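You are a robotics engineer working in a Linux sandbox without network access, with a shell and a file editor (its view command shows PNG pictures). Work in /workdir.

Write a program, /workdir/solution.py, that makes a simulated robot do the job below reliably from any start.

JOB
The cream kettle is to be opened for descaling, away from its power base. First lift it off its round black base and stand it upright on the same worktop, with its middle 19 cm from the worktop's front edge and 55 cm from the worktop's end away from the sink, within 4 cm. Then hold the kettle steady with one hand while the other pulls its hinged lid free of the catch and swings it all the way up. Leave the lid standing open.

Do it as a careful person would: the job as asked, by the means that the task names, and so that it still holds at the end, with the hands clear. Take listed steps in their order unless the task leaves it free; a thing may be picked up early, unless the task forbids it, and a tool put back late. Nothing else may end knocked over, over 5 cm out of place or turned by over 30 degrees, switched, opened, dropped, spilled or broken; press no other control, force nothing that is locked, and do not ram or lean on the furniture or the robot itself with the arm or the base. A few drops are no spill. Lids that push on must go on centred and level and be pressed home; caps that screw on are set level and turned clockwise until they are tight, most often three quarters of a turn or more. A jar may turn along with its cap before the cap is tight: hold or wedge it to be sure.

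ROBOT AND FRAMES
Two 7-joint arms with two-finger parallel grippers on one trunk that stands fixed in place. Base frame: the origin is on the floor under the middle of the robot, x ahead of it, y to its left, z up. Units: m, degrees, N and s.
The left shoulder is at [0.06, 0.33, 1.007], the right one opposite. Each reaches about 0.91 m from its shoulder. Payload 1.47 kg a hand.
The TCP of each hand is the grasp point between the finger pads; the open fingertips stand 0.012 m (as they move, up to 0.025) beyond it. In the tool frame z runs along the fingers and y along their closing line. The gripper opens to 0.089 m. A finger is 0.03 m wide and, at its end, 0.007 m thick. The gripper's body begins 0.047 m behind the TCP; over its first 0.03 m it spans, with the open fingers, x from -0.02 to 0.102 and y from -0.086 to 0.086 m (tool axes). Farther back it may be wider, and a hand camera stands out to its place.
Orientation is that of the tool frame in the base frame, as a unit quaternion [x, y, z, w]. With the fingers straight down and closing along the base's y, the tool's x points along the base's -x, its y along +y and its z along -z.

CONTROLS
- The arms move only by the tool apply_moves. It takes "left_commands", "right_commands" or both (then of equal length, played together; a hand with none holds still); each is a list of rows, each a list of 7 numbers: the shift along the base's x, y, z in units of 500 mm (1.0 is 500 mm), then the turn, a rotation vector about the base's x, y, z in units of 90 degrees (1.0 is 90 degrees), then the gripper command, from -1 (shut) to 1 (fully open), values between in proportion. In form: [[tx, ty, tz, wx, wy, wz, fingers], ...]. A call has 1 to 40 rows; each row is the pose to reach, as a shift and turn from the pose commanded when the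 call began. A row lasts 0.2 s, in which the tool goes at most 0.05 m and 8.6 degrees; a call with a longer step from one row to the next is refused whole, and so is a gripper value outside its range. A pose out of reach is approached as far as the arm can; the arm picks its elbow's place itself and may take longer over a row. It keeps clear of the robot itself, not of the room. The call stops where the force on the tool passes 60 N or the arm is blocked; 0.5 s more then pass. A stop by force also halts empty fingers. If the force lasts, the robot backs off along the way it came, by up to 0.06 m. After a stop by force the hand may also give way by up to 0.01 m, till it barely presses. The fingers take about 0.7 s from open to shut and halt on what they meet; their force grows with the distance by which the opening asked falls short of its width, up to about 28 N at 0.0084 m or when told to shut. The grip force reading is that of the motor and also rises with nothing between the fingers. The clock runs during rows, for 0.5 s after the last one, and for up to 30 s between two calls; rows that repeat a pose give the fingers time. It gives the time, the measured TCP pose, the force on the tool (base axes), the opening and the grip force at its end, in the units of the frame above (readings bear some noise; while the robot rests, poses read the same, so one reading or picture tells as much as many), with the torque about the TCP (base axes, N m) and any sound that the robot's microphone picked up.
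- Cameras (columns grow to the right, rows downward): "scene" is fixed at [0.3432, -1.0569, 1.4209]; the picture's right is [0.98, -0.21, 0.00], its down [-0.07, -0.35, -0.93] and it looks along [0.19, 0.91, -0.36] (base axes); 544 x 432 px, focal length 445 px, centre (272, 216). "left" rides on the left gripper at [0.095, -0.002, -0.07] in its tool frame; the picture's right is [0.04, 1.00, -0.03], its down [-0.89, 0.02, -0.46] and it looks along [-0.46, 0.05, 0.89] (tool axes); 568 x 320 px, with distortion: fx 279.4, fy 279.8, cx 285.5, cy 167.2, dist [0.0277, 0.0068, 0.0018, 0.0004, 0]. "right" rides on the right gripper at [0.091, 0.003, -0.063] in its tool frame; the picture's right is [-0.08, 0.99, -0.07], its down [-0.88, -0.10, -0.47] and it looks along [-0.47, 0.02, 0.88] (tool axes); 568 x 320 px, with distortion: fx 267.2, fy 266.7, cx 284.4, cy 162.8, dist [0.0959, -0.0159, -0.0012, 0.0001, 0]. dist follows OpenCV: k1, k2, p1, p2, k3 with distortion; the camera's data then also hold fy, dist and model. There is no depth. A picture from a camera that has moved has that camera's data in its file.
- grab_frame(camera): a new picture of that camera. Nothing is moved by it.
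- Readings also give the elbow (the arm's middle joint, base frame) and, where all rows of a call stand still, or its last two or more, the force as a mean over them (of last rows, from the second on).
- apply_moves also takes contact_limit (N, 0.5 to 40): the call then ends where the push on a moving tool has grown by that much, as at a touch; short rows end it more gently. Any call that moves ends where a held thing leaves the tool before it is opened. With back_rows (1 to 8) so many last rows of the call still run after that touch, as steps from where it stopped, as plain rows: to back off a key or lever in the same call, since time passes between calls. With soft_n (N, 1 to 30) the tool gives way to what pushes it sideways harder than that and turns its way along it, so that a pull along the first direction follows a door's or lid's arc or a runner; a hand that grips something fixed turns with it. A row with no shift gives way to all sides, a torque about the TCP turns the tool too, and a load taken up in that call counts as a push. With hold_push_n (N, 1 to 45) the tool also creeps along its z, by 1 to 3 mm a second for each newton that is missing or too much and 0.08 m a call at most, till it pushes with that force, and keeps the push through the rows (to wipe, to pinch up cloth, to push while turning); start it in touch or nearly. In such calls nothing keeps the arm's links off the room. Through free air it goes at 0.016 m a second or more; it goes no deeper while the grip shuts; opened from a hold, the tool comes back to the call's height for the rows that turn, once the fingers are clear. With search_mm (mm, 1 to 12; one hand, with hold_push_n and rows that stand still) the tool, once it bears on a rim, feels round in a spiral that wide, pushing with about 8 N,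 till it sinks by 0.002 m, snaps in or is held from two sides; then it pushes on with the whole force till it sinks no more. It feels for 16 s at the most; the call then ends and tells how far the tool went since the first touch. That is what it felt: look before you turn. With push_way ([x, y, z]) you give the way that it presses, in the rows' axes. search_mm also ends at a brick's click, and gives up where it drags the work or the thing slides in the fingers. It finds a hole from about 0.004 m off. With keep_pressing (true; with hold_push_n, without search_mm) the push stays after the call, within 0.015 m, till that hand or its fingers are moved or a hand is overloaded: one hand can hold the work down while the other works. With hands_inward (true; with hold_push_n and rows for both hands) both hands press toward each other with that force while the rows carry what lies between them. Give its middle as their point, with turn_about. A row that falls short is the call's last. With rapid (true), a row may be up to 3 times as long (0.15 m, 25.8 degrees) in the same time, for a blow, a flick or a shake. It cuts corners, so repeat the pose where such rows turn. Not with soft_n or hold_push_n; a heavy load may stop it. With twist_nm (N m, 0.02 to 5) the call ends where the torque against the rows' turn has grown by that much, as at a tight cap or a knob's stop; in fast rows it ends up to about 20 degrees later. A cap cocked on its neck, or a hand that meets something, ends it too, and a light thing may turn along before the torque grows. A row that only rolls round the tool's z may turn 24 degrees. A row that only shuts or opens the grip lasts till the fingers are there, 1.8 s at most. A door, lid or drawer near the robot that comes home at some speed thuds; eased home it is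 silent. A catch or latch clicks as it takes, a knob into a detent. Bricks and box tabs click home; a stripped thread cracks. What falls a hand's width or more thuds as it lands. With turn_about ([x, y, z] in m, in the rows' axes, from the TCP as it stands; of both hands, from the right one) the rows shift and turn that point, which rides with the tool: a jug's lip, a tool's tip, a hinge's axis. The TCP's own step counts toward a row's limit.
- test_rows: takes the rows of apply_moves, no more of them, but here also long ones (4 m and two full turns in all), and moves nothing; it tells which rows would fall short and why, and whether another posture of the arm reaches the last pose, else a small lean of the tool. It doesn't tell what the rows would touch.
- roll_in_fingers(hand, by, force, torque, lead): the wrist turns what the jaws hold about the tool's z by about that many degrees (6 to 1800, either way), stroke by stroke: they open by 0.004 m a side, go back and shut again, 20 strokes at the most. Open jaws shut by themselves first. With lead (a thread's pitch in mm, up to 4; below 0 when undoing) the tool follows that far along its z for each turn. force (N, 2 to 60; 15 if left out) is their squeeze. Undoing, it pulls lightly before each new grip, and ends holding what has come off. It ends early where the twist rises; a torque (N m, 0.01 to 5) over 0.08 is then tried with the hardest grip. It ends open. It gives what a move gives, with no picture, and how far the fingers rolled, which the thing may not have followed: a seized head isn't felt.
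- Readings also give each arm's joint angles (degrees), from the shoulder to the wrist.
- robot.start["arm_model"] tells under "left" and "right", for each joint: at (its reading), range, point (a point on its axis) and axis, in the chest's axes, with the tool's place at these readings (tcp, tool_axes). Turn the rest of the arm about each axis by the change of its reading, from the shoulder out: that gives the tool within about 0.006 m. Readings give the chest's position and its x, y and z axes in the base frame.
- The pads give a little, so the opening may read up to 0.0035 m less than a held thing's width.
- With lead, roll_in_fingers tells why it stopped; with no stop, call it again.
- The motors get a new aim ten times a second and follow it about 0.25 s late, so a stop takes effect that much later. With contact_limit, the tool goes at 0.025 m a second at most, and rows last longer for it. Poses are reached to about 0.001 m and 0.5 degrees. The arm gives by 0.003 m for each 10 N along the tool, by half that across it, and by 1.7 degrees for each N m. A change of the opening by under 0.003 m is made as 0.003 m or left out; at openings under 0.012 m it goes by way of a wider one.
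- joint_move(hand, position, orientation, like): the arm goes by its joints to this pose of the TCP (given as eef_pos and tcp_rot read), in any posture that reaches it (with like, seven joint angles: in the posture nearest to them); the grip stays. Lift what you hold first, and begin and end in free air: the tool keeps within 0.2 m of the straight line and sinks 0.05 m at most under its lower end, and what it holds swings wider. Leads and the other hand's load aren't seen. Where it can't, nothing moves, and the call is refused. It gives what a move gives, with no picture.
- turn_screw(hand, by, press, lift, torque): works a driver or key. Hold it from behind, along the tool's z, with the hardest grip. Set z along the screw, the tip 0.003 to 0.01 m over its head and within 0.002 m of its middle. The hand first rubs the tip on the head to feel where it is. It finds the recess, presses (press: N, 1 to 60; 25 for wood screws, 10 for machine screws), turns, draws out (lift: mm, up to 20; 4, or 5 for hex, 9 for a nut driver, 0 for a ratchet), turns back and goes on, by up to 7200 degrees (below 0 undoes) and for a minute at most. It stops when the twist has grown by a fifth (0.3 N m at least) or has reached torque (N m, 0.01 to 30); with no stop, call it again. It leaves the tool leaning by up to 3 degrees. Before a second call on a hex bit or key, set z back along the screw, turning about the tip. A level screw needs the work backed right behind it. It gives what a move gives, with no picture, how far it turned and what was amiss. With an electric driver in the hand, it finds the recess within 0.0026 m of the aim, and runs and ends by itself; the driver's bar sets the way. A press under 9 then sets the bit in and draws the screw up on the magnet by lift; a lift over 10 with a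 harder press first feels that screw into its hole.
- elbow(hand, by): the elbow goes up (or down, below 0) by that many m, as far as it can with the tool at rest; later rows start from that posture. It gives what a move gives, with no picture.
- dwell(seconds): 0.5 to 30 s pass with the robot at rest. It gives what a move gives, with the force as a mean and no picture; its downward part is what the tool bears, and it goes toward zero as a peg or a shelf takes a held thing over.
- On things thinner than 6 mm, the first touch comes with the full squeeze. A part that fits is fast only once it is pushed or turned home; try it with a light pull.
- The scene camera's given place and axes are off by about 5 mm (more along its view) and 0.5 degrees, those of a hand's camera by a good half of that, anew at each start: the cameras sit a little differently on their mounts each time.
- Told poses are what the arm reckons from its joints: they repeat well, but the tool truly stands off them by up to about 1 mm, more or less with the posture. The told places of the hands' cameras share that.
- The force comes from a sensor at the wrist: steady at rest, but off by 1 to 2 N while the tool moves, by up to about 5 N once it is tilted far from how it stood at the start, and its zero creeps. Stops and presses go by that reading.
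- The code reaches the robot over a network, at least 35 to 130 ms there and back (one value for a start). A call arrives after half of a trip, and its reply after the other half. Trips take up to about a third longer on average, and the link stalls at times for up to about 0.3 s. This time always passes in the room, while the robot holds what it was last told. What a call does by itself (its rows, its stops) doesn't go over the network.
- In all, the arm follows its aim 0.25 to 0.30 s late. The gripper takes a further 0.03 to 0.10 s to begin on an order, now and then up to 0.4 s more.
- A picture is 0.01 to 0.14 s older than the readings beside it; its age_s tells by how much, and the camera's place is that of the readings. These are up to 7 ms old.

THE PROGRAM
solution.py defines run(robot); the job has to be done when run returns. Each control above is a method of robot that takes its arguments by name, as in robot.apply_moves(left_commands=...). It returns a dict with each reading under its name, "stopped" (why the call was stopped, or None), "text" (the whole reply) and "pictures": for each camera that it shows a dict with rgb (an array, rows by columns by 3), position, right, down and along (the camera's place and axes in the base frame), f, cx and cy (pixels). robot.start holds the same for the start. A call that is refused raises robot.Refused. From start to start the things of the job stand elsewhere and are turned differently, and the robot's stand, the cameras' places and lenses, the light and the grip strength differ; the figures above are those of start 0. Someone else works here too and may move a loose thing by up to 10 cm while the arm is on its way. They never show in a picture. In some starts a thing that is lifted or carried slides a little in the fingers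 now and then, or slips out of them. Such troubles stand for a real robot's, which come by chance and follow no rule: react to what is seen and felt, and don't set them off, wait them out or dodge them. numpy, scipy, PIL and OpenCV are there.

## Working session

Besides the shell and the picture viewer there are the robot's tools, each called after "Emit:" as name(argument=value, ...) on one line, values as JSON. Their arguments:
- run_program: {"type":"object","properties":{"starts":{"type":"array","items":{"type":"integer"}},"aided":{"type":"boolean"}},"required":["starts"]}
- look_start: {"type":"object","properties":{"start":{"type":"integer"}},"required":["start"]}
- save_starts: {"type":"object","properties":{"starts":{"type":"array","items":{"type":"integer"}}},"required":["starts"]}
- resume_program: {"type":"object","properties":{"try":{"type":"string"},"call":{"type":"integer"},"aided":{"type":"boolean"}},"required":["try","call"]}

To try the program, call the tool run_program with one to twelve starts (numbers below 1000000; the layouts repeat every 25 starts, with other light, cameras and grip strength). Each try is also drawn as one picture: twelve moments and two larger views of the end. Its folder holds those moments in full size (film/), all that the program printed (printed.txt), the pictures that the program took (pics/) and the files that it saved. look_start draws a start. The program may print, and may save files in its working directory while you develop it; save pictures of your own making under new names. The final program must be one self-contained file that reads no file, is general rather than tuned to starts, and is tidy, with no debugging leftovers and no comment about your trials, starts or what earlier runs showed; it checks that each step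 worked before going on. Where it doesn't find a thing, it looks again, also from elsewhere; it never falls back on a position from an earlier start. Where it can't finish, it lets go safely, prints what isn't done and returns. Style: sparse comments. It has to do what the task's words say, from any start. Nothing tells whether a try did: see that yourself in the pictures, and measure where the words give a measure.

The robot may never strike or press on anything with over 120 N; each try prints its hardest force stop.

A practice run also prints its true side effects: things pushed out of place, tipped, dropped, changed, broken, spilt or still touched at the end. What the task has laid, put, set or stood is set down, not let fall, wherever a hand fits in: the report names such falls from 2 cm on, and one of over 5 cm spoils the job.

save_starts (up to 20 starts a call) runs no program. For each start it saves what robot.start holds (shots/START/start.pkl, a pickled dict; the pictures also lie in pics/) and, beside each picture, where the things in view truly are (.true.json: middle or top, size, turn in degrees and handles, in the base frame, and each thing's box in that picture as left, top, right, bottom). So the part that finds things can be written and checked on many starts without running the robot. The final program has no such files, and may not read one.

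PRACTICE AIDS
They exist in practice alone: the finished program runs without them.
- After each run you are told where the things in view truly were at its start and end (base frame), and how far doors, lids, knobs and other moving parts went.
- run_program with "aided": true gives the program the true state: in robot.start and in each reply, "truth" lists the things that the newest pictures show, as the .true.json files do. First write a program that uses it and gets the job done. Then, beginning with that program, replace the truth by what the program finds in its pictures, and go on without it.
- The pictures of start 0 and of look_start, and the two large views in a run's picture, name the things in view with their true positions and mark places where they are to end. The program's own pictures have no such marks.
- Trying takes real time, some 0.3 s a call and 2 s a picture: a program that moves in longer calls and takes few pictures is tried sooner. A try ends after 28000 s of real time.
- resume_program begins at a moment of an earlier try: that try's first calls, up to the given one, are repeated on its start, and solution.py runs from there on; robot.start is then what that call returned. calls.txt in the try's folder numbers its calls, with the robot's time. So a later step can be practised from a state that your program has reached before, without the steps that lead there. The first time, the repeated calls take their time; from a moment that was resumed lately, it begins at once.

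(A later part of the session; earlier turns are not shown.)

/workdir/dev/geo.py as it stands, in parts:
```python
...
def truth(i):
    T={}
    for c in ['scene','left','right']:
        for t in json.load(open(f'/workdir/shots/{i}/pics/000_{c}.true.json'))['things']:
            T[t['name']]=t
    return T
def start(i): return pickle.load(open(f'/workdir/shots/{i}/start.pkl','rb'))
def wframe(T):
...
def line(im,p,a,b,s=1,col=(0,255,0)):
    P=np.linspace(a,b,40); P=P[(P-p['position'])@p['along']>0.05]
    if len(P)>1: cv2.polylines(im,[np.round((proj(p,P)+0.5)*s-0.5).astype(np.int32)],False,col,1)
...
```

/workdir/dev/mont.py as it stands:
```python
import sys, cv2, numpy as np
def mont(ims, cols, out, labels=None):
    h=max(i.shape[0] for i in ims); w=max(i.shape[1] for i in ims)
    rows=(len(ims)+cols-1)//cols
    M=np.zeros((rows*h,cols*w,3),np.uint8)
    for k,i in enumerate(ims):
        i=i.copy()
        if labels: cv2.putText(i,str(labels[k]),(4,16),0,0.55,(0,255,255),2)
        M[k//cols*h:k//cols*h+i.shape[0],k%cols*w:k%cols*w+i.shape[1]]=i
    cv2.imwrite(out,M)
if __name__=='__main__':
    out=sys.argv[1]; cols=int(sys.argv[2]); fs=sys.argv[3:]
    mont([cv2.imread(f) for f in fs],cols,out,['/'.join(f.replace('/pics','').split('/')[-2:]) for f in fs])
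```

Emit:
resume_program(try="012_start39", call=33, aided=true)

```text
start 39: the program ran to its end; ended at 77 s after 32 calls; force stops 0; side effects: kettle lid is still touched; kettle is still touched; picture: runs/015_start39/film.png
truly, at the start (base frame, m): kettle middle [0.671, -0.146, 1.017], turned -105.0 degrees; right worktop top [0.611, -0.001, 0.904], turned -86.0 degrees; kettle lid middle [0.679, -0.119, 1.118], turned to -0.0 degrees (shut 0.0, open 82.0); mug middle [0.387, -0.214, 0.951], turned 119.0 degrees; mug middle [0.472, -0.295, 0.951], turned 57.0 degrees
truly, at the end (base frame, m): kettle middle [0.474, 0.154, 1.003], turned -104.0 degrees; right worktop top [0.611, -0.001, 0.904], turned -86.0 degrees; kettle lid middle [0.482, 0.176, 1.132], turned to 28.7 degrees (shut 0.0, open 82.0); kettle switch middle [0.374, 0.153, 0.929], turned to 0.0 degrees (shut 0.0, open 14.0); top drawer middle [0.551, -0.061, 0.78], slid to 0.0 (shut 0.0, open 0.475); mug middle [0.387, -0.214, 0.951], turned 119.0 degrees; kettle base middle [0.681, -0.118, 0.915], turned -99.0 degrees; mug middle [0.472, -0.295, 0.951], turned 57.0 degrees; sponge middle [0.79, 0.214, 0.92]; second drawer middle [0.551, -0.061, 0.635], slid to 0.0 (shut 0.0, open 0.475)
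truly, parts that move: kettle lid turns from 0 (shut) to 82 (open) degrees: -0 at the start, -0 to 28.7 on the way, 28.7 at the end; kettle switch turns from 0 (shut) to 14 (open) degrees: 0 at the start, 0 to 0 on the way, 0 at the end; top drawer slides from 0 (shut) to 475 (open) mm: 0 at the start, 0 to 0 on the way, 0 at the end; second drawer slides from 0 (shut) to 475 (open) mm: 0 at the start, 0 to 0 on the way, 0 at the end
shut [1.3 0.1 0.6] [-0.22 -0.41  0.07] 0.0231 [0.447, 0.0587, 1.0101]
press [2.4 0.9 1.9] [-0.62 -0.39  0.34] 0.0231 [0.447, 0.0594, 1.0097]
   kettle [0.475, 0.15, 1.001] -104.0 0 [0.903, 1.099] lid -0.0
1 [ 0. -1.  0.] 0.1 F [ 0.6  2.1 -5.8] tq 0.45 -0.28 [-1. -1.  0.] 0.0227 -0.67 0.1 0 [-9. -0. 16.]
2 [ 1. -0.  1.] 0.9 F [ -0.7   0.5 -13.6] tq 1.14 -0.12 [ 1. -1.  2.] 0.0227 -0.94 0.1 0 [-9. -1. 16.]
3 [ 1. -0.  3.] 2.1 F [  0.4   0.1 -16.2] tq 1.3 -0.25 [ 1. -0.  3.] 0.0227 -0.94 0.1 0 [-9. -1. 16.]
4 [2. 0. 5.] 3.5 F [  0.9   0.5 -17.6] tq 1.38 -0.39 [ 0. -0.  5.] 0.0231 -1.03 0.1 1 [-9. -0. 15.]
5 [2. 0. 7.] 4.6 F [  2.4   0.5 -18.6] tq 1.39 -0.35 [-2. -1.  6.] 0.0231 -0.88 0.1 1 [-10.  -0.  16.]
6 [ 2. -1.  9.] 5.5 F [  2.5   1.7 -19.8] tq 1.47 -0.63 [-2. -2.  8.] 0.0231 -0.86 0.2 1 [-9. -0. 15.]
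7 [ 2.  0. 11.] 6.7 F [  2.7   0.5 -21.8] tq 1.61 -0.19 [-2. -1.  9.] 0.0231 -1.42 0.2 2 [-9. -0. 16.]
8 [ 3.  0. 13.] 7.8 F [  3.2   0.8 -22.4] tq 1.62 -0.13 [-3. -0. 10.] 0.0231 -1.4 0.2 2 [-10.  -0.  16.]
9 [ 3. -0. 14.] 8.7 F [  3.8   0.8 -23.4] tq 1.65 -0.19 [-4. -1. 11.] 0.0231 -1.36 0.2 2 [-9. -1. 15.]
10 [ 7. -1. 29.] 16.5 F [10.7  1.7 -9.1] tq -0.03 -0.18 [-11.  -2.   6.] 0.0227 -0.13 20.6 2 [-10.   0.  17.]

right_finger_force: 27.9
right_joint angles: [10.6, 0.6, 50.5, 125.5, -79.4, 52.5, 109.7]
right_elbow: [0.0891, -0.2828, 1.3001]
left joints allow a turn about the tool's z of: [170.0, -270.0]
chest position: [-0.0001, -0.0001, 1.0071]
chest axes: [[1.0, 0.0, 0.0], [0.0, 1.0, 0.0], [0.0, 0.0, 1.0]]
0 [18.  0. 37.] 24.6 F [ 2.4  1.1 -7. ] tq 0.26 -0.39 [-2. -2.  0.] 0.0227 -0.1 28.7 1 [-10.   0.  17.]
stopped in row 5 (left hand): the force on the tool changed by as much as was asked; the commanded pose now lies on the row's line, as far along as the tool got
```

```bash
cd /workdir && ls runs/012_start28/pics/*.png | xargs -n1 basename | tr '\n' ' '; cd runs/012_start28/pics && python3 /workdir/dev/mont.py /workdir/dev/a.png 3 002_left.png 004_right.png 009_right.png 029_right.png 030_left.png 033_right.png 037_left.png 039_left.png 055_left.png 058_right.png 060_left.png 062_right.png
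```

```text
000_left.png 000_right.png 000_scene.png 002_left.png 005_right.png 006_scene.png 008_right.png 010_right.png 011_left.png 013_right.png 016_left.png 022_left.png 024_left.png 027_left.png 030_left.png 035_right.png 036_left.png 037_scene.png 039_right.png 044_left.png 046_left.png 063_scene.png 066_left.png 070_right.png 072_left.png 075_right.png 076_scene.png [ WARN:0@0.020] global loadsave.cpp:275 findDecoder imread_('004_right.png'): can't open/read file: check file path/integrity
[ WARN:0@0.020] global loadsave.cpp:275 findDecoder imread_('009_right.png'): can't open/read file: check file path/integrity
[ WARN:0@0.020] global loadsave.cpp:275 findDecoder imread_('029_right.png'): can't open/read file: check file path/integrity
[ WARN:0@0.028] global loadsave.cpp:275 findDecoder imread_('033_right.png'): can't open/read file: check file path/integrity
[ WARN:0@0.028] global loadsave.cpp:275 findDecoder imread_('037_left.png'): can't open/read file: check file path/integrity
[ WARN:0@0.028] global loadsave.cpp:275 findDecoder imread_('039_left.png'): can't open/read file: check file path/integrity
[ WARN:0@0.028] global loadsave.cpp:275 findDecoder imread_('055_left.png'): can't open/read file: check file path/integrity
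[ WARN:0@0.028] global loadsave.cpp:275 findDecoder imread_('058_right.png'): can't open/read file: check file path/integrity
[ WARN:0@0.028] global loadsave.cpp:275 findDecoder imread_('060_left.png'): can't open/read file: check file path/integrity
[ WARN:0@0.028] global loadsave.cpp:275 findDecoder imread_('062_right.png'): can't open/read file: check file path/integrity
Traceback (most recent call last):
  File "/workdir/dev/mont.py", line 13, in <module>
    mont([cv2.imread(f) for f in fs],cols,out,['/'.join(f.replace('/pics','').split('/')[-2:]) for f in fs])
    ~~~~^^^^^^^^^^^^^^^^^^^^^^^^^^^^^^^^^^^^^^^^^^^^^^^^^^^^^^^^^^^^^^^^^^^^^^^^^^^^^^^^^^^^^^^^^^^^^^^^^^^^
  File "/workdir/dev/mont.py", line 3, in mont
    h=max(i.shape[0] for i in ims); w=max(i.shape[1] for i in ims)
  File "/workdir/dev/mont.py", line 3, in <genexpr>
    h=max(i.shape[0] for i in ims); w=max(i.shape[1] for i in ims)
          ^^^^^^^
AttributeError: 'NoneType' object has no attribute 'shape'
```

View /workdir/dev/a.png

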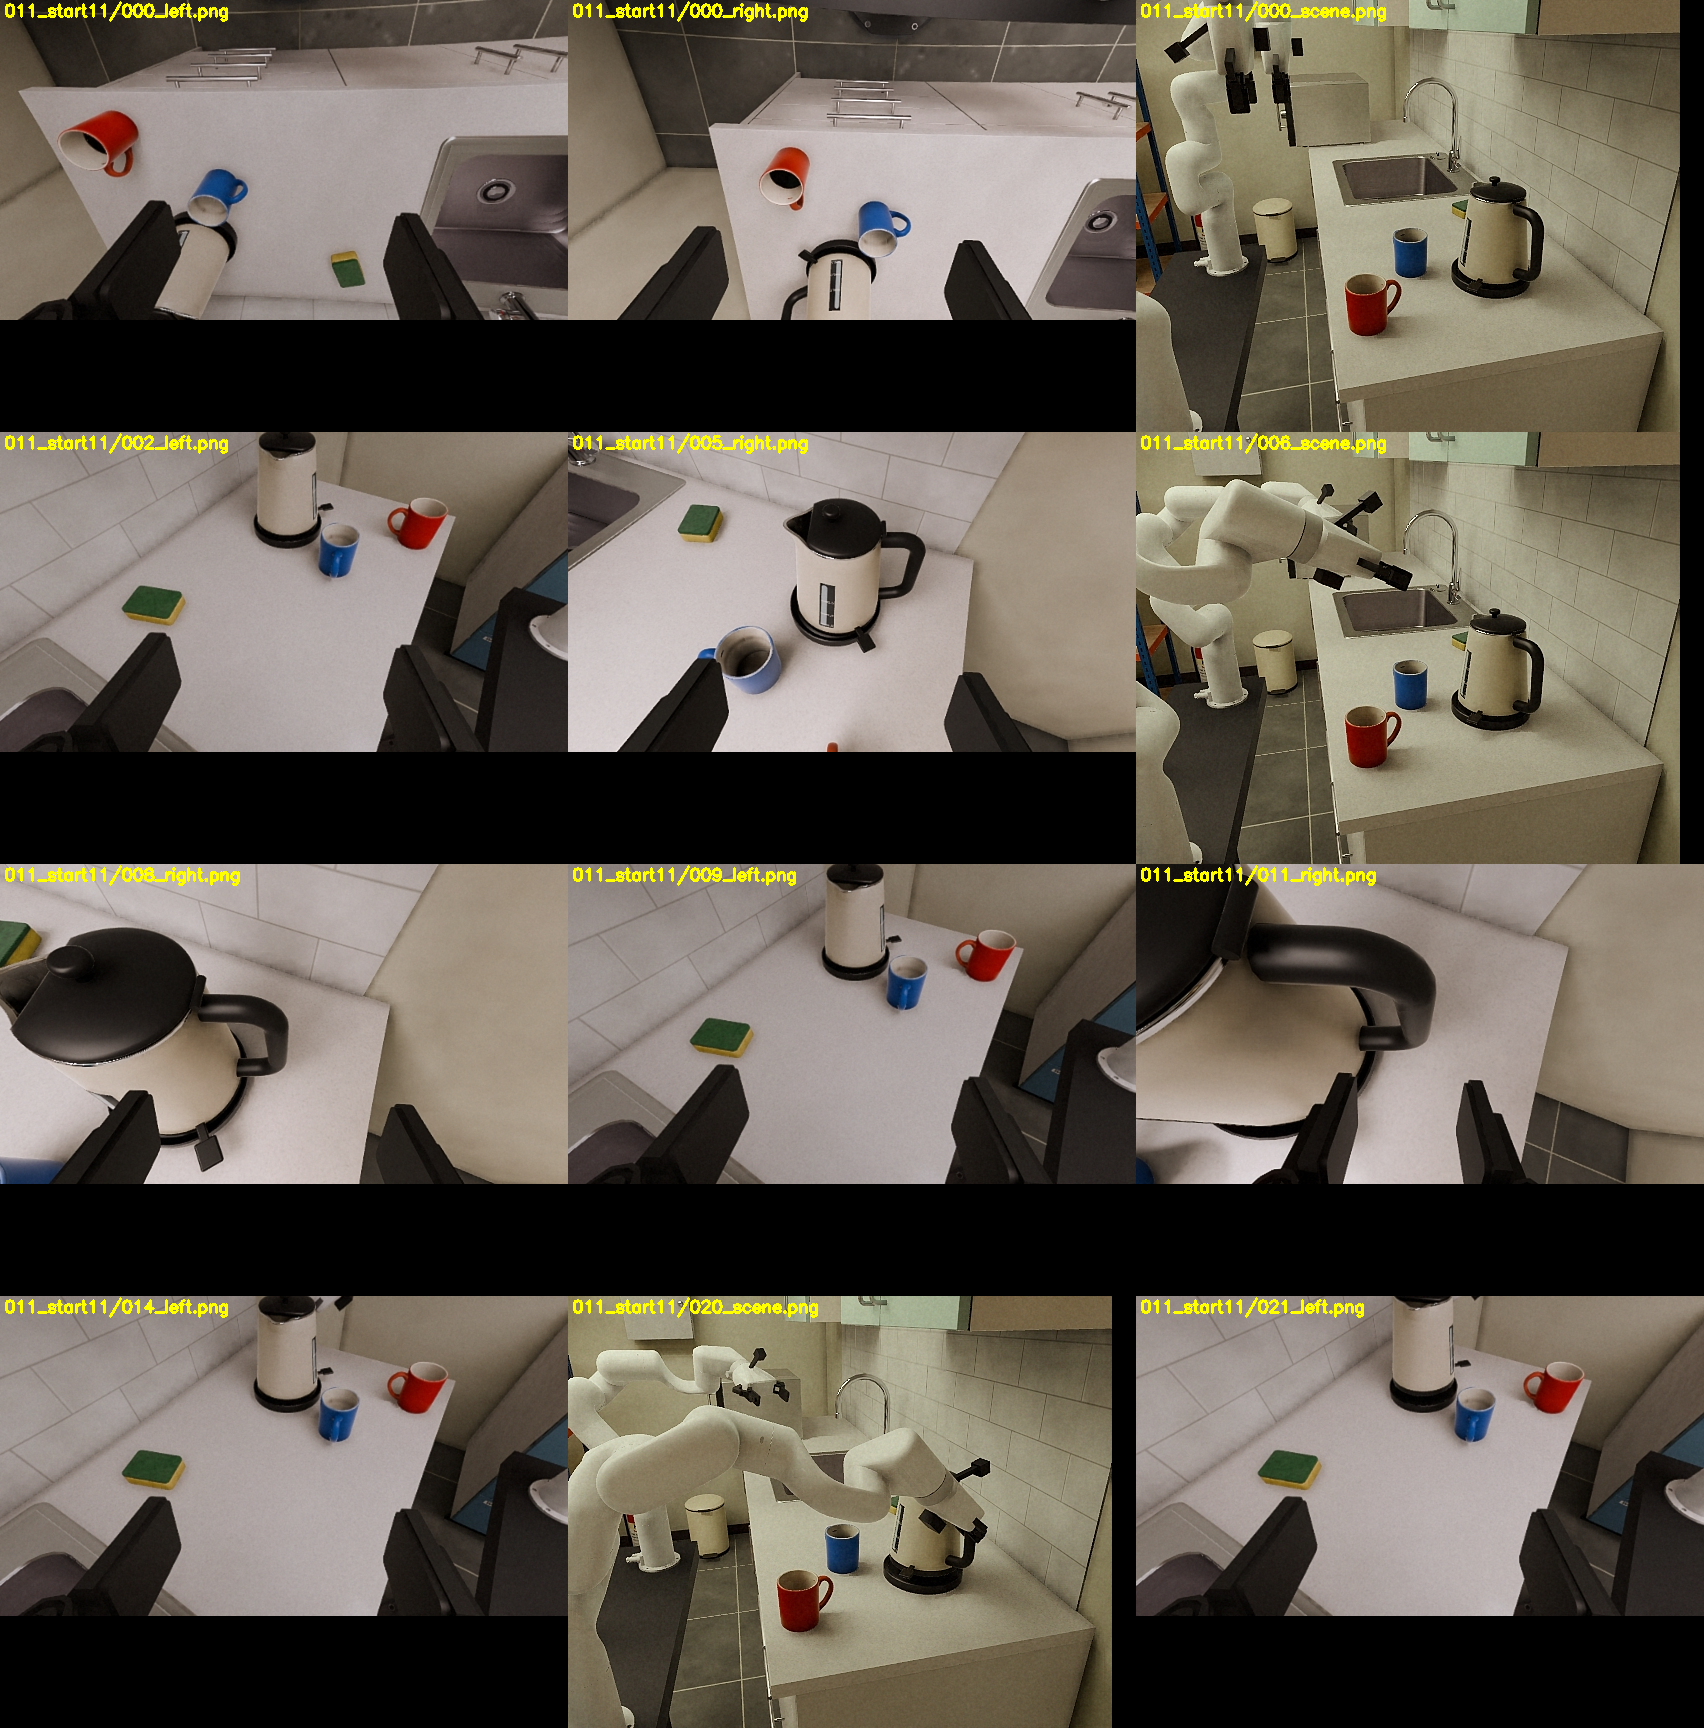

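```bash
cd /workdir/runs/012_start28/pics && python3 /workdir/dev/mont.py /workdir/dev/a.png 3 002_left.png 005_right.png 010_right.png 035_right.png 036_left.png 039_right.png 044_left.png 046_left.png 066_left.png 070_right.png 072_left.png 075_right.png && cat 046_left.json | head -c 900
```

```text
{"position": [0.4675, 0.2218, 1.2819], "right": [-0.9373, -0.3468, -0.0346], "down": [-0.2627, 0.768, -0.5841], "along": [0.2291, -0.5384, -0.811], "f": 287.8, "cx": 281.9, "cy": 159.8, "fy": 288.0, "dist": [0.054, -0.0327, -0.0009, 0.001, 0], "model": "radial", "age_s": 0.086}
```

View /workdir/dev/a.png

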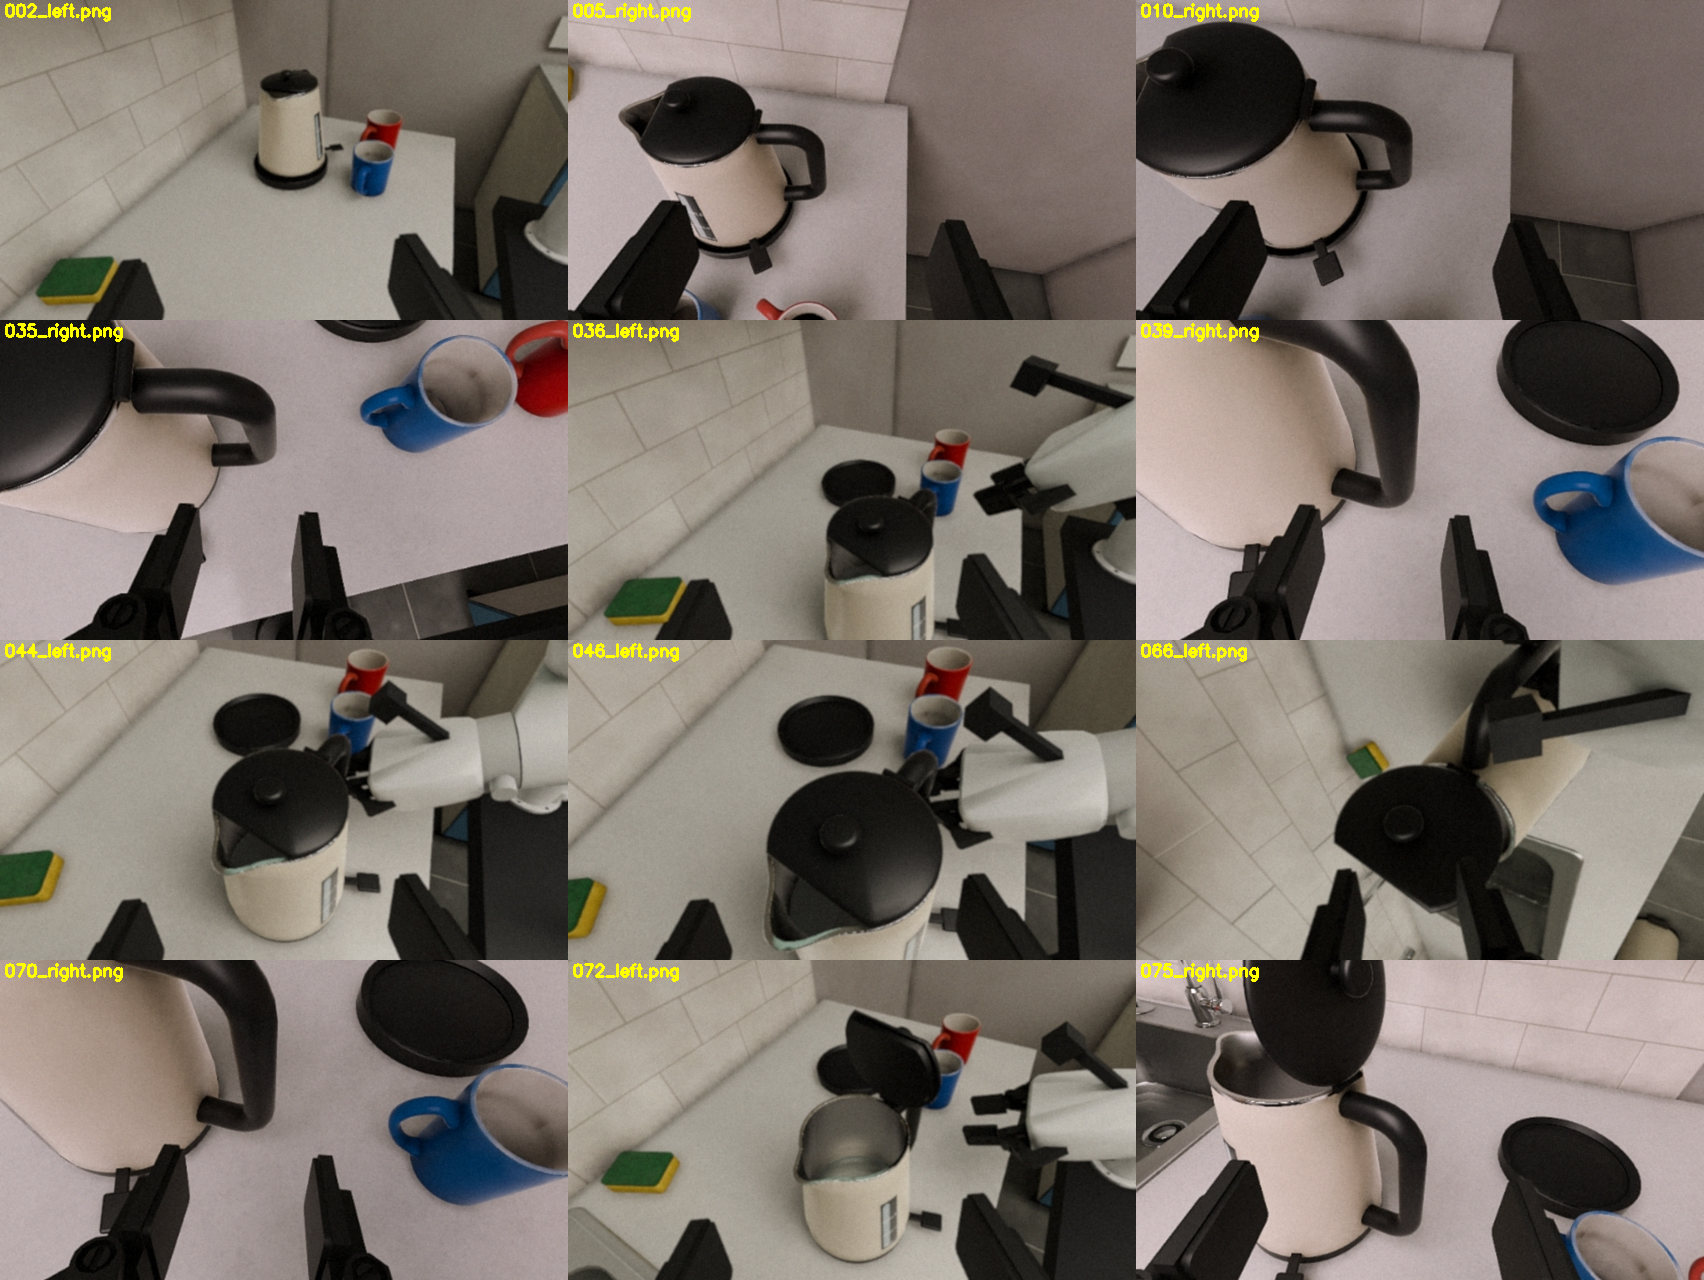

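Emit:
save_starts(starts=[25,26,27,28,29,32,33,34,35,37,38,39])

```text
shots/25: start.pkl, pics/000_scene.true.json, pics/000_right.true.json, pics/000_left.true.json
shots/26: start.pkl, pics/000_scene.true.json, pics/000_right.true.json, pics/000_left.true.json
shots/27: start.pkl, pics/000_scene.true.json, pics/000_right.true.json, pics/000_left.true.json
shots/28: start.pkl, pics/000_scene.true.json, pics/000_right.true.json, pics/000_left.true.json
shots/29: start.pkl, pics/000_scene.true.json, pics/000_right.true.json, pics/000_left.true.json
shots/32: start.pkl, pics/000_scene.true.json, pics/000_right.true.json, pics/000_left.true.json
shots/33: start.pkl, pics/000_scene.true.json, pics/000_right.true.json, pics/000_left.true.json
shots/34: start.pkl, pics/000_scene.true.json, pics/000_right.true.json, pics/000_left.true.json
shots/35: start.pkl, pics/000_scene.true.json, pics/000_right.true.json, pics/000_left.true.json
shots/37: start.pkl, pics/000_scene.true.json, pics/000_right.true.json, pics/000_left.true.json
shots/38: start.pkl, pics/000_scene.true.json, pics/000_right.true.json, pics/000_left.true.json
shots/39: start.pkl, pics/000_scene.true.json, pics/000_right.true.json, pics/000_left.true.json
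```

```bash
cd /workdir/dev && cat > f.py <<'E'
from geo import *; from mont import mont
from scipy.spatial.transform import Rotation as Rot
ims=[]
for i,h in [(0,'right'),(3,'left'),(5,'right')]:
    st=start(i); p=st['pictures'][h]; R=Rot.from_quat(st[h+'_tcp_rot']).as_matrix(); t=np.array(st[h+'_eef_pos'])
    im=(255*(p['rgb'][:,:,::-1]/255.)**0.55).astype(np.uint8); im=cv2.resize(im,None,fx=3,fy=3,interpolation=cv2.INTER_CUBIC)
    for s in (-1,1):
        C=np.array([[x,s*y,z] for x in(-.015,.015) for y in(.0443,.0513) for z in (-.02,.012)])
        for a in range(8):
            for b in (1,2,4):
                if not a&b: line(im,p,t+R@C[a],t+R@C[a|b],3)
    ims.append(im[540:,200:1600])
mont(ims,1,'a.png')
E
python3 f.py
```

```text
(no output)
```

View /workdir/dev/a.png

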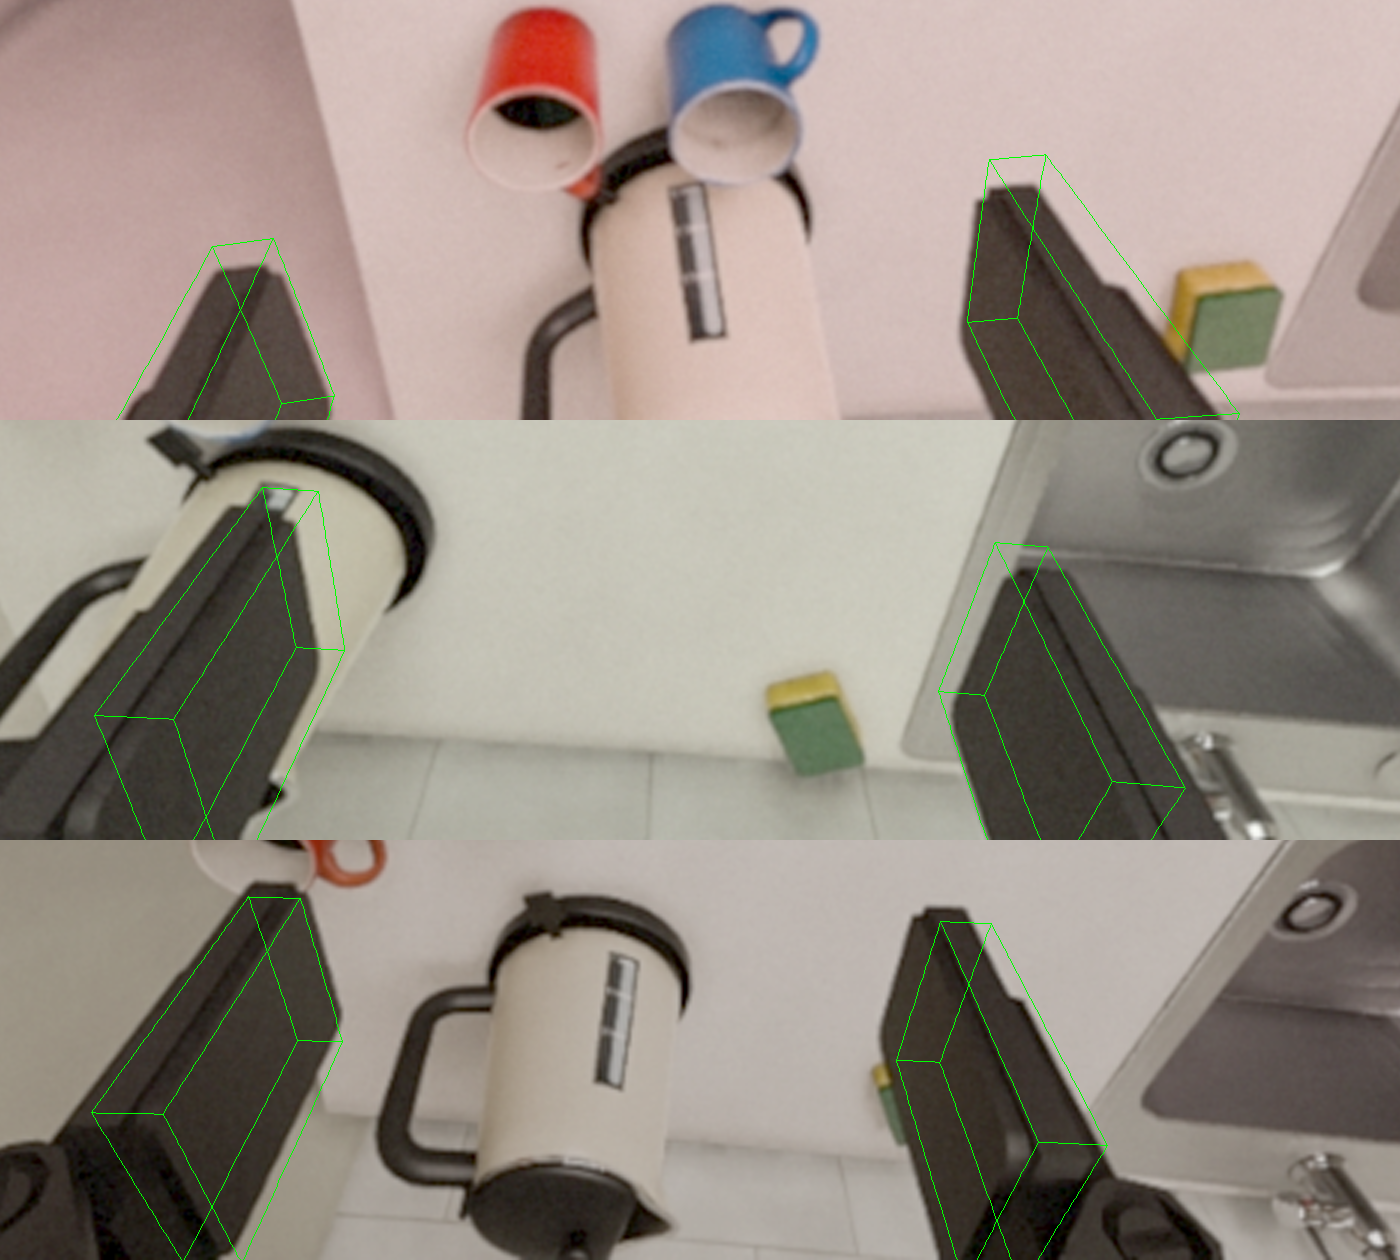

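```bash
cd /workdir/dev && cat > a_head.py <<'E'
"""Lift the kettle off its base, stand it at the asked place and open its lid."""
import cv2
import numpy as np
from scipy.optimize import least_squares
from scipy.spatial.transform import Rotation

FROM_FRONT, FROM_END = 0.19, 0.55
HANDS = ("left", "right")
UP = np.array([0.0, 0.0, 1.0])

# Kettle frame: origin in the middle of the foot, x toward the handle, z up.
KNOB = np.array([-0.012, 0.0, 0.222])
HINGE = np.array([0.062, 0.0, 0.199])
LID_OPEN = 82.0
BASE_RADIUS, BASE_SEAT, BASE_RIM = 0.0895, 0.016, 0.023
MUG_RADIUS, MUG_HEIGHT = 0.039, 0.095


class Trouble(Exception):
    """A step did not work."""


def heading(yaw):
    return np.array([np.cos(np.radians(yaw)), np.sin(np.radians(yaw)), 0.0])


def turn(vector):
    return Rotation.from_rotvec(vector, degrees=True).as_matrix()


def turn_between(start, end):
    return Rotation.from_matrix(end @ start.T).as_rotvec(degrees=True)


def length(vector):
    return np.linalg.norm(vector, axis=-1)


def unit(vector):
    return vector / np.maximum(length(vector), 1e-9)[..., None]


def grid(*axes):
    return np.stack(np.meshgrid(*axes, indexing="ij"), -1).reshape(-1, len(axes))


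def aim(yaw, pitch):
    """Tool axes with the fingers toward yaw, pitched down, and the camera on top."""
    return turn(yaw * UP) @ turn([0, pitch + 90, 0]) @ turn(180 * UP)


E
cat > b_shape.py <<'E'
# ---------------------------------------------------------------- shapes

DARK, LIGHT, UNSURE = range(3)


def subdivide(points, step):
    points = np.array(points, float)
    pieces = [np.linspace(a, b, int(np.ceil(length(b - a) / step)), endpoint=False)
              for a, b in zip(points, points[1:])]
    return np.vstack(pieces + [points[-1:]])


def skin(rings):
    beside = np.roll(rings, 1, axis=1)
    return np.stack([rings[:-1], beside[:-1], beside[1:], rings[1:]], 2).reshape(-1, 4, 3)


def lathe(profile, sides=36):
    spokes = np.array([heading(a) for a in np.arange(sides) * 360 / sides])
    return skin(np.array([r * spokes + z * UP for r, z in subdivide(profile, 0.015)]))


def tube(path, radius):
    """A round bar along a path in the x-z plane."""
    path = np.insert(subdivide(path, 0.01), 1, 0.0, axis=1)
    across = np.cross(unit(np.gradient(path, axis=0)), [0, 1, 0])
    angle = np.radians(np.arange(0, 360, 24))[:, None]
    return skin(path[:, None] + radius * (np.cos(angle) * across[:, None] + np.sin(angle) * [0, 1, 0]))


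def box(x, y, z):
    rim = np.array([[x[0], y[0]], [x[1], y[0]], [x[1], y[1]], [x[0], y[1]]])
    rim = subdivide([*rim, rim[0]], 0.012)[:-1]
    middle = np.tile(rim.mean(0), (len(rim), 1))
    layers = [(middle, z[0]), *((rim, h) for h, in subdivide([[z[0]], [z[1]]], 0.012)), (middle, z[1])]
    return skin(np.array([np.insert(ring, 2, h, axis=1) for ring, h in layers]))


def bend(start, corner, end):
    s = np.linspace(0, 1, 7)[:, None]
    return (1 - s) ** 2 * start + 2 * s * (1 - s) * np.array(corner) + s ** 2 * end


E
cat > b_param.py <<'E'
PAR=dict(r0=0.078,r1=0.072,r2=0.061,foot_r=0.077,foot_h=0.006,lid_r=0.062,lid_z0=0.196,lid_z1=0.2,lid_z2=0.205,cut=-0.043,knob_r=0.0118,knob_z=0.222,knob_x=-0.012,
 hr=0.0115,z_a=0.178,z_b=0.178,x_b=0.085,x_c=0.121,z_c=0.178,z_d=0.145,x_d=0.122,x_m=0.125,x_e=0.126,z_e=0.06,x_f=0.126,z_f=0.037,x_g=0.105,z_g=0.036,z_h=0.036,
 lev0=0.108,lev1=0.13,lev_w=0.012,lev_z=0.022,lev_a=-60e-3,base_r=0.0895,base_r2=0.088,base_z=0.007,
 fx=0.0145,fy0=0.0443,fy1=0.0513,fz=0.012)
def make(P):
    g=type('o',(),P)
    body=[(lathe([(g.r0,g.foot_h),(g.r1,0.1),(g.r2,0.193)]),LIGHT),(lathe([(g.foot_r,0),(g.foot_r,g.foot_h)]),DARK),
      (lathe([(0.0615,0.1935),(0.0,0.1935)]),UNSURE),(lathe([(0.02,0.175),(0.033,0.196),(0,0.196)],12)+[-0.047,0,0],UNSURE),
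      (tube([(0.062,g.z_a),*bend((g.x_b,g.z_b),(g.x_c,g.z_c),(g.x_d,g.z_d)),(g.x_m,0.1),*bend((g.x_e,g.z_e),(g.x_f,g.z_f),(g.x_g,g.z_g)),(0.077,g.z_h)],g.hr),DARK),
      (box((0.057,0.068),(-0.016,0.016),(0.194,0.203)),DARK),
      (box((g.lev0,g.lev1),(-g.lev_w,g.lev_w),(g.lev_z-0.003,g.lev_z+0.003))@turn(g.lev_a*1000*UP).T,DARK),
      (box((0.078,0.107),(-0.005,0.005),(g.lev_z-0.002,g.lev_z+0.002))@turn(g.lev_a*1000*UP).T,DARK)]
    lid=[(np.maximum(lathe([(g.lid_r,g.lid_z0),(g.lid_r-0.002,g.lid_z1),(0.04,g.lid_z2),(0,0.208)]),[g.cut,-1,-1]),DARK),
      (lathe([(0.006,-0.014),(0.006,-0.006),(g.knob_r,-0.003),(g.knob_r,0.001),(0.008,0.004),(0,0.005)],16)+[g.knob_x,0,g.knob_z],DARK)]
    base=[(lathe([(g.base_r,-BASE_SEAT),(g.base_r2,g.base_z),(0.079,g.base_z)]),DARK)]
    fing=[(q*[1,s,1],t) for s in(-1,1) for q,t in [(box((-g.fx,g.fx),(g.fy0,g.fy1),(-0.006,g.fz)),DARK),(box((-g.fx,g.fx),(g.fy0,0.056),(-0.04,-0.006)),UNSURE)]]
    return body,lid,base,fing
BODY,LID,BASE,OPEN_FINGERS=make(PAR)


E
cat > c_view.py <<'E'
class Kettle:
    def __init__(self, foot, axes, size=1.0, on_base=False, lid=0.0):
        self.foot, self.axes, self.size, self.on_base, self.lid = foot, axes, size, on_base, lid

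    def changed(self, **changes):
        return Kettle(**{**vars(self), **changes})

    @property
    def yaw(self):
        return np.degrees(np.arctan2(self.axes[1, 0], self.axes[0, 0]))

    @property
    def tilt(self):
        return np.degrees(np.arccos(min(self.axes[2, 2], 1.0)))

    def at(self, points):
        return self.foot + self.size * np.asarray(points) @ self.axes.T

    def local(self, points):
        return (points - self.foot) @ self.axes / self.size

    def parts(self):
        swing = turn([0, self.lid, 0])
        lid = [((faces - HINGE) @ swing.T + HINGE, tone) for faces, tone in LID]
        return [(self.at(faces), tone) for faces, tone in BODY + lid + (BASE if self.on_base else [])]


# ---------------------------------------------------------------- seeing

class View:
    """One picture, its camera, and the parts of it that the robot's hands hide."""

    def __init__(self, camera, picture, hands, mount_error):
        self.camera = camera
        self.axes = np.column_stack([picture[k] for k in ("right", "down", "along")])
        self.position = picture["position"] + self.axes @ mount_error
        self.focal = np.array([picture["f"], picture.get("fy", picture["f"])], float)
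        self.centre = np.array([picture["cx"], picture["cy"]], float)
        self.dist = np.array(picture.get("dist", np.zeros(5)), float)
        rgb = cv2.GaussianBlur(np.asarray(picture["rgb"], np.float32), None, 0.7)
        self.rgb = rgb / np.percentile(rgb, 75, axis=(0, 1)).astype(np.float32).clip(1)
        self.value = self.rgb.max(2)
        self.hidden = np.zeros(self.value.shape, np.uint8)
        for hand, (position, axes, opening) in hands.items():
            tip = 0.014 + 0.014 * np.sqrt(max(0.0, 1 - opening / 0.088))
            blocks = [grid((-0.016, 0.016), side * (opening / 2 + np.array([-0.001, thick])), (-0.05, end))
                      for side in (-1, 1) for thick, end in ((0.012, tip), (0.03, tip - 0.033))]
            if hand != camera:
                blocks += [grid((-0.04, 0.04), (-0.06, 0.06), (-0.25, -0.035)),
                           grid((0.03, 0.115), (-0.02, 0.02), (-0.11, -0.05))]
            for block in blocks:
                corners = position + block @ axes.T
                if self.depth(corners).min() > 0.01:
                    hull = cv2.convexHull(self.project(corners).astype(np.int32))
                    cv2.fillConvexPoly(self.hidden, hull, 1)
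        self.hidden = cv2.dilate(self.hidden, np.ones((7, 7), np.uint8))

    def depth(self, points):
        return (points - self.position) @ self.axes[:, 2]

    def project(self, points):
        local = (points - self.position) @ self.axes
        x, y = (local[..., i] / np.maximum(local[..., 2], 0.005) for i in (0, 1))
        k1, k2, p1, p2, k3 = self.dist
        r = np.minimum(x * x + y * y, 2.0)
        gain = 1 + r * (k1 + r * (k2 + r * k3))
        bent = [x * gain + 2 * p1 * x * y + p2 * (r + 2 * x * x), y * gain + 2 * p2 * x * y + p1 * (r + 2 * y * y)]
        return np.clip(self.centre + self.focal * np.stack(bent, -1), -4000, 4000)

    def unproject(self, pixels, depth):
        flat = cv2.undistortPoints(((pixels - self.centre) / self.focal)[:, None], np.eye(3), self.dist)
        return self.position + np.insert(flat[:, 0], 2, 1.0, axis=1) * depth[:, None] @ self.axes.T

    def sample(self, image, points):
        """The image at these points of the room; nan where they can't be seen."""
        padded = np.pad(np.where(self.hidden, np.nan, image), 1, constant_values=np.nan)
        pixels = np.clip(self.project(points) + 1.5, 0, np.array(padded.shape[::-1]) - 1).astype(int)
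        return padded[pixels[..., 1], pixels[..., 0]]

    def outline(self, parts, masked=True):
        """Points on the visible edges of the dark parts, with their outward normals in the picture."""
        faces = np.vstack([f for f, _ in parts])
        tones = np.concatenate([np.full(len(f), tone) for f, tone in parts] + [[LIGHT]])
        depths = np.append(self.depth(faces.mean(1)), np.inf)
        corners = np.round(32 * self.project(faces)).astype(np.int32)
        index = np.full(2 * np.array(self.value.shape), -1, np.int32)
        for i in np.argsort(-length(faces.mean(1) - self.position)):
            if depths[i] > 0.03:
                cv2.fillConvexPoly(index, corners[i], int(i), shift=4)
        tone = tones[index]
        skip = cv2.dilate((tone == UNSURE).astype(np.uint8), np.ones((5, 5), np.uint8))
        skip = np.pad(skip[8:-8, 8:-8], 8, constant_values=1)
        found = [np.zeros((0, 4))]
        for contour in cv2.findContours((tone == DARK).astype(np.uint8), cv2.RETR_LIST, cv2.CHAIN_APPROX_NONE)[0]:
            contour = contour[:, 0]
            if len(contour) > 30:
                along = unit(np.roll(contour, -5, 0) - np.roll(contour, 5, 0))
                found.append(np.c_[contour, -along[:, 1], along[:, 0]][::5])
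        found = np.vstack(found)
        col, row = found[:, :2].T.astype(int)
        found = found[(skip[row, col] == 0) & (self.hidden[row // 2, col // 2] * masked == 0)]
        if not len(found):
            return np.zeros((0, 3)), np.zeros((0, 2))
        pixels, normals = found[:, :2], found[:, 2:]
        col, row = np.round([pixels, pixels + 2 * normals]).astype(int).T
        self.face = index[row, col][np.arange(len(col)), depths[index[row, col]].argmin(1)]  # DEV
        return self.unproject(pixels / 2, depths[index[row, col]].min(1)), normals

    def edges(self, points, normals, reach):
        """The nearest strong step from dark to light along each normal, and whether there is one."""
        if not len(points):
            return np.zeros((0, 2)), np.zeros(0, bool)
        pixels = self.project(points)
        span = max(3.0, reach * self.focal[0] / np.median(self.depth(points)))
        steps = np.arange(-span - 2, span + 2.1, 0.5)
        line = (pixels[:, None] + steps[:, None] * normals[:, None]).astype(np.float32)
        profile = cv2.remap(self.value, line, None, cv2.INTER_LINEAR, borderMode=cv2.BORDER_REPLICATE)
        rise = profile[:, 6:-2] - profile[:, 2:-6]
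        peak = (rise >= np.roll(rise, 1, 1)) & (rise >= np.roll(rise, -1, 1))
        peak[:, [0, -1]] = False
        peak &= (rise > 0.06) & (profile[:, :-8] < np.minimum(0.55, 0.7 * profile[:, 8:]))
        merit = peak * np.sqrt(rise.clip(0)) * np.exp(-(steps[4:-4] / span) ** 2)
        best = merit.argmax(1)
        return pixels + steps[4:-4][best, None] * normals, merit.max(1) > 0


def fit_mount(views, hand_poses):
    """How far a hand camera sits from its told place, judged by its open fingertips."""
    error = np.zeros(3)
    for reach in (0.008, 0.005, 0.002, 0.0015):
        matches = []
        for view, (position, axes) in zip(views, hand_poses):
            origin = position - view.axes @ error
            points, normals = view.outline([(origin + f @ axes.T, t) for f, t in OPEN_FINGERS], masked=False)
            pixels, good = view.edges(points, normals, reach)
            matches.append((view, points[good] + view.axes @ error, normals[good], pixels[good]))

        def misfit(e):
            gaps = [((v.project(p - v.axes @ e) - px) * n).sum(1) for v, p, n, px in matches]
            return np.concatenate(gaps + [e / 0.003])

        error = least_squares(misfit, error, loss="cauchy", f_scale=500 * reach, x_scale=0.001).x
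    return error


def fit_kettle(views, kettle, reaches=(0.025, 0.015, 0.008, 0.004), free_size=False, free_tilt=False):
    """Pull the kettle's outline onto the pictures; gives the kettle and the share of it that fits."""
    free = np.array([True, True, True, free_tilt, free_tilt, True, free_size])

    def moved(x):
        step = np.zeros(7)
        step[free] = x
        return kettle.changed(foot=kettle.foot + step[:3], axes=turn(400 * step[3:6]) @ kettle.axes,
                              size=kettle.size + 5 * step[6])

    def misfit(x):
        at = moved(x).at
        return np.concatenate([((v.project(at(p)) - px) * n).sum(1) for v, p, n, px in matches] + [x / 2])

    for reach in reaches:
        matches, total = [], 0
        for view in views:
            points, normals = view.outline(kettle.parts())
            pixels, good = view.edges(points, normals, reach)
            metres_per_pixel = np.minimum(view.depth(points), 0.25)[:, None] / view.focal[0]
            trust = 0.3 if view.camera == "scene" else 1.0
            matches.append((view, kettle.local(points[good]), (trust * metres_per_pixel * normals)[good], pixels[good]))
            total += len(points)
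        if total < 60:
            return kettle, 0.0
        fit = least_squares(misfit, np.zeros(free.sum()), loss="cauchy", f_scale=reach / 5, max_nfev=15)
        kettle = moved(fit.x)
    return kettle, (np.abs(fit.fun[:-free.sum()]) < 0.002).sum() / total


E
cat > d.py <<'E'
import pickle,glob,json,sys
exec(''.join(open('/workdir/dev/'+f).read() for f in FILES))
from mont import mont
np.set_printoptions(precision=1,suppress=True,linewidth=200)
RUNS=[25,26,27,28,29,32,33,34,35,37,38,39]
def cam(p): return np.array(p['position']),np.column_stack([p[k] for k in ('right','down','along')])
def hp(st,h): return np.array(st[h+'_eef_pos']),Rotation.from_quat(st[h+'_tcp_rot']).as_matrix()
OPEN={6:.044,12:.0376,15:.0487,19:.04,20:.0487}
def true_kettle(T,on):
    k=T['kettle']; l=T['kettle lid']; a=l['axis']; yaw=(k['yaw']+2*(np.degrees(np.arctan2(a[1],a[0]))-90))/3; e=heading(yaw)
    f=(np.array(l['pivot'])-0.062*e-[0,0,0.199]+np.array(k['centre'])-0.0315*e-[0,0,0.098])/2
    return Kettle(f,turn(yaw*UP),on_base=on,lid=l['now'])
def load(i,cal=True):
    st=pickle.load(open(f'/workdir/shots/{i}/start.pkl','rb')); L=pickle.load(open(f'/workdir/runs/012_start{i}/log.pkl','rb'))
    M={}
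    for h in HANDS:
        p,R=hp(st,h); c,C=cam(st['pictures'][h]); M[h]=(C.T@(p-c),C.T@R)
    H={h:(*hp(st,h),.0887) for h in HANDS}; raw=[]; T={}; K=[]
    s0=[(n,st['pictures'][n],dict(H)) for n in ('left','right','scene')]
    for k,o in enumerate(L):
        (n,p),=o['pictures'].items()
        for t in o['truth']: T[t['name']]=t
        K.append(true_kettle(T,k<8))
        if n in HANDS: c,C=cam(p); H[n]=(c+C@M[n][0],C@M[n][1],OPEN.get(k,.0887))
        if k==16: H['right']=(H['right'][0]+0.08*H['right'][1][:,2],H['right'][1],0.023)
        raw.append((n,p,dict(H)))
    raw+=s0; K+=[K[0]]*3
    E={n:np.zeros(3) for n in ('left','right','scene')}
    if cal:
        for h,ks in (('left',(-3,0)),('right',(-2,1))): E[h]=fit_mount([View(*raw[k],np.zeros(3)) for k in ks],[raw[k][2][h][:2] for k in ks])
    return [View(*r,E[r[0]]) for r in raw],K,E,raw
def draw(v,parts,masked=True,s=1):
    im=(np.clip(v.rgb[:,:,::-1]*0.7,0,1)**0.7*255).astype(np.uint8).copy()
    if masked: im[v.hidden>0,0]=200
    im=cv2.resize(im,None,fx=s,fy=s,interpolation=cv2.INTER_CUBIC)
    P,N=v.outline(parts,masked); px,g=v.edges(P,N,0.003)
    for a,b,c in zip(v.project(P),px,g): cv2.circle(im,tuple(np.round((a+.5)*s-.5).astype(int)),s//2,(0,255,0) if c else (0,0,255),-1)
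    return im
E
cat > e1.py <<'E'
FILES=['a_head.py','b_shape.py','b_param.py','c_view.py']; exec(open('d.py').read())
import time; t=time.time()
V,K,E,raw=load(28); print(time.time()-t,{k:v*1000 for k,v in E.items()})
t=time.time(); k,q=fit_kettle([V[0],V[1],V[4]],K[0]); print(time.time()-t,(k.foot-K[0].foot)*1000,k.yaw-K[0].yaw,q)
mont([draw(V[j],K[j].parts(),s=2)[:,a:a+800] for j,a in ((1,0),(4,0),(15,0),(17,200),(22,0),(0,200))],2,'a.png')
E
python3 e1.py; cd ..; python3 - <<'E'
import sys; sys.path.insert(0,'dev')
from geo import *
print({(n,tuple(t['size'])) for i in [25,26,27,28,29,32,33,34,35,37,38,39] for n,t in truth(i).items() if n in('kettle','mug','right worktop')})
E
```

```text
0.7061560153961182 {'left': array([ 1.3, -1.1,  1.8]), 'right': array([-0.4, -3.2, -4.2]), 'scene': array([0., 0., 0.])}
0.17130827903747559 [ 4.8  1.1 -4. ] 0.2938806690822844 0.8045112781954887
{('right worktop', (0.747, 0.596)), ('kettle', (0.219, 0.156, 0.196)), ('mug', (0.116, 0.078, 0.095))}
```

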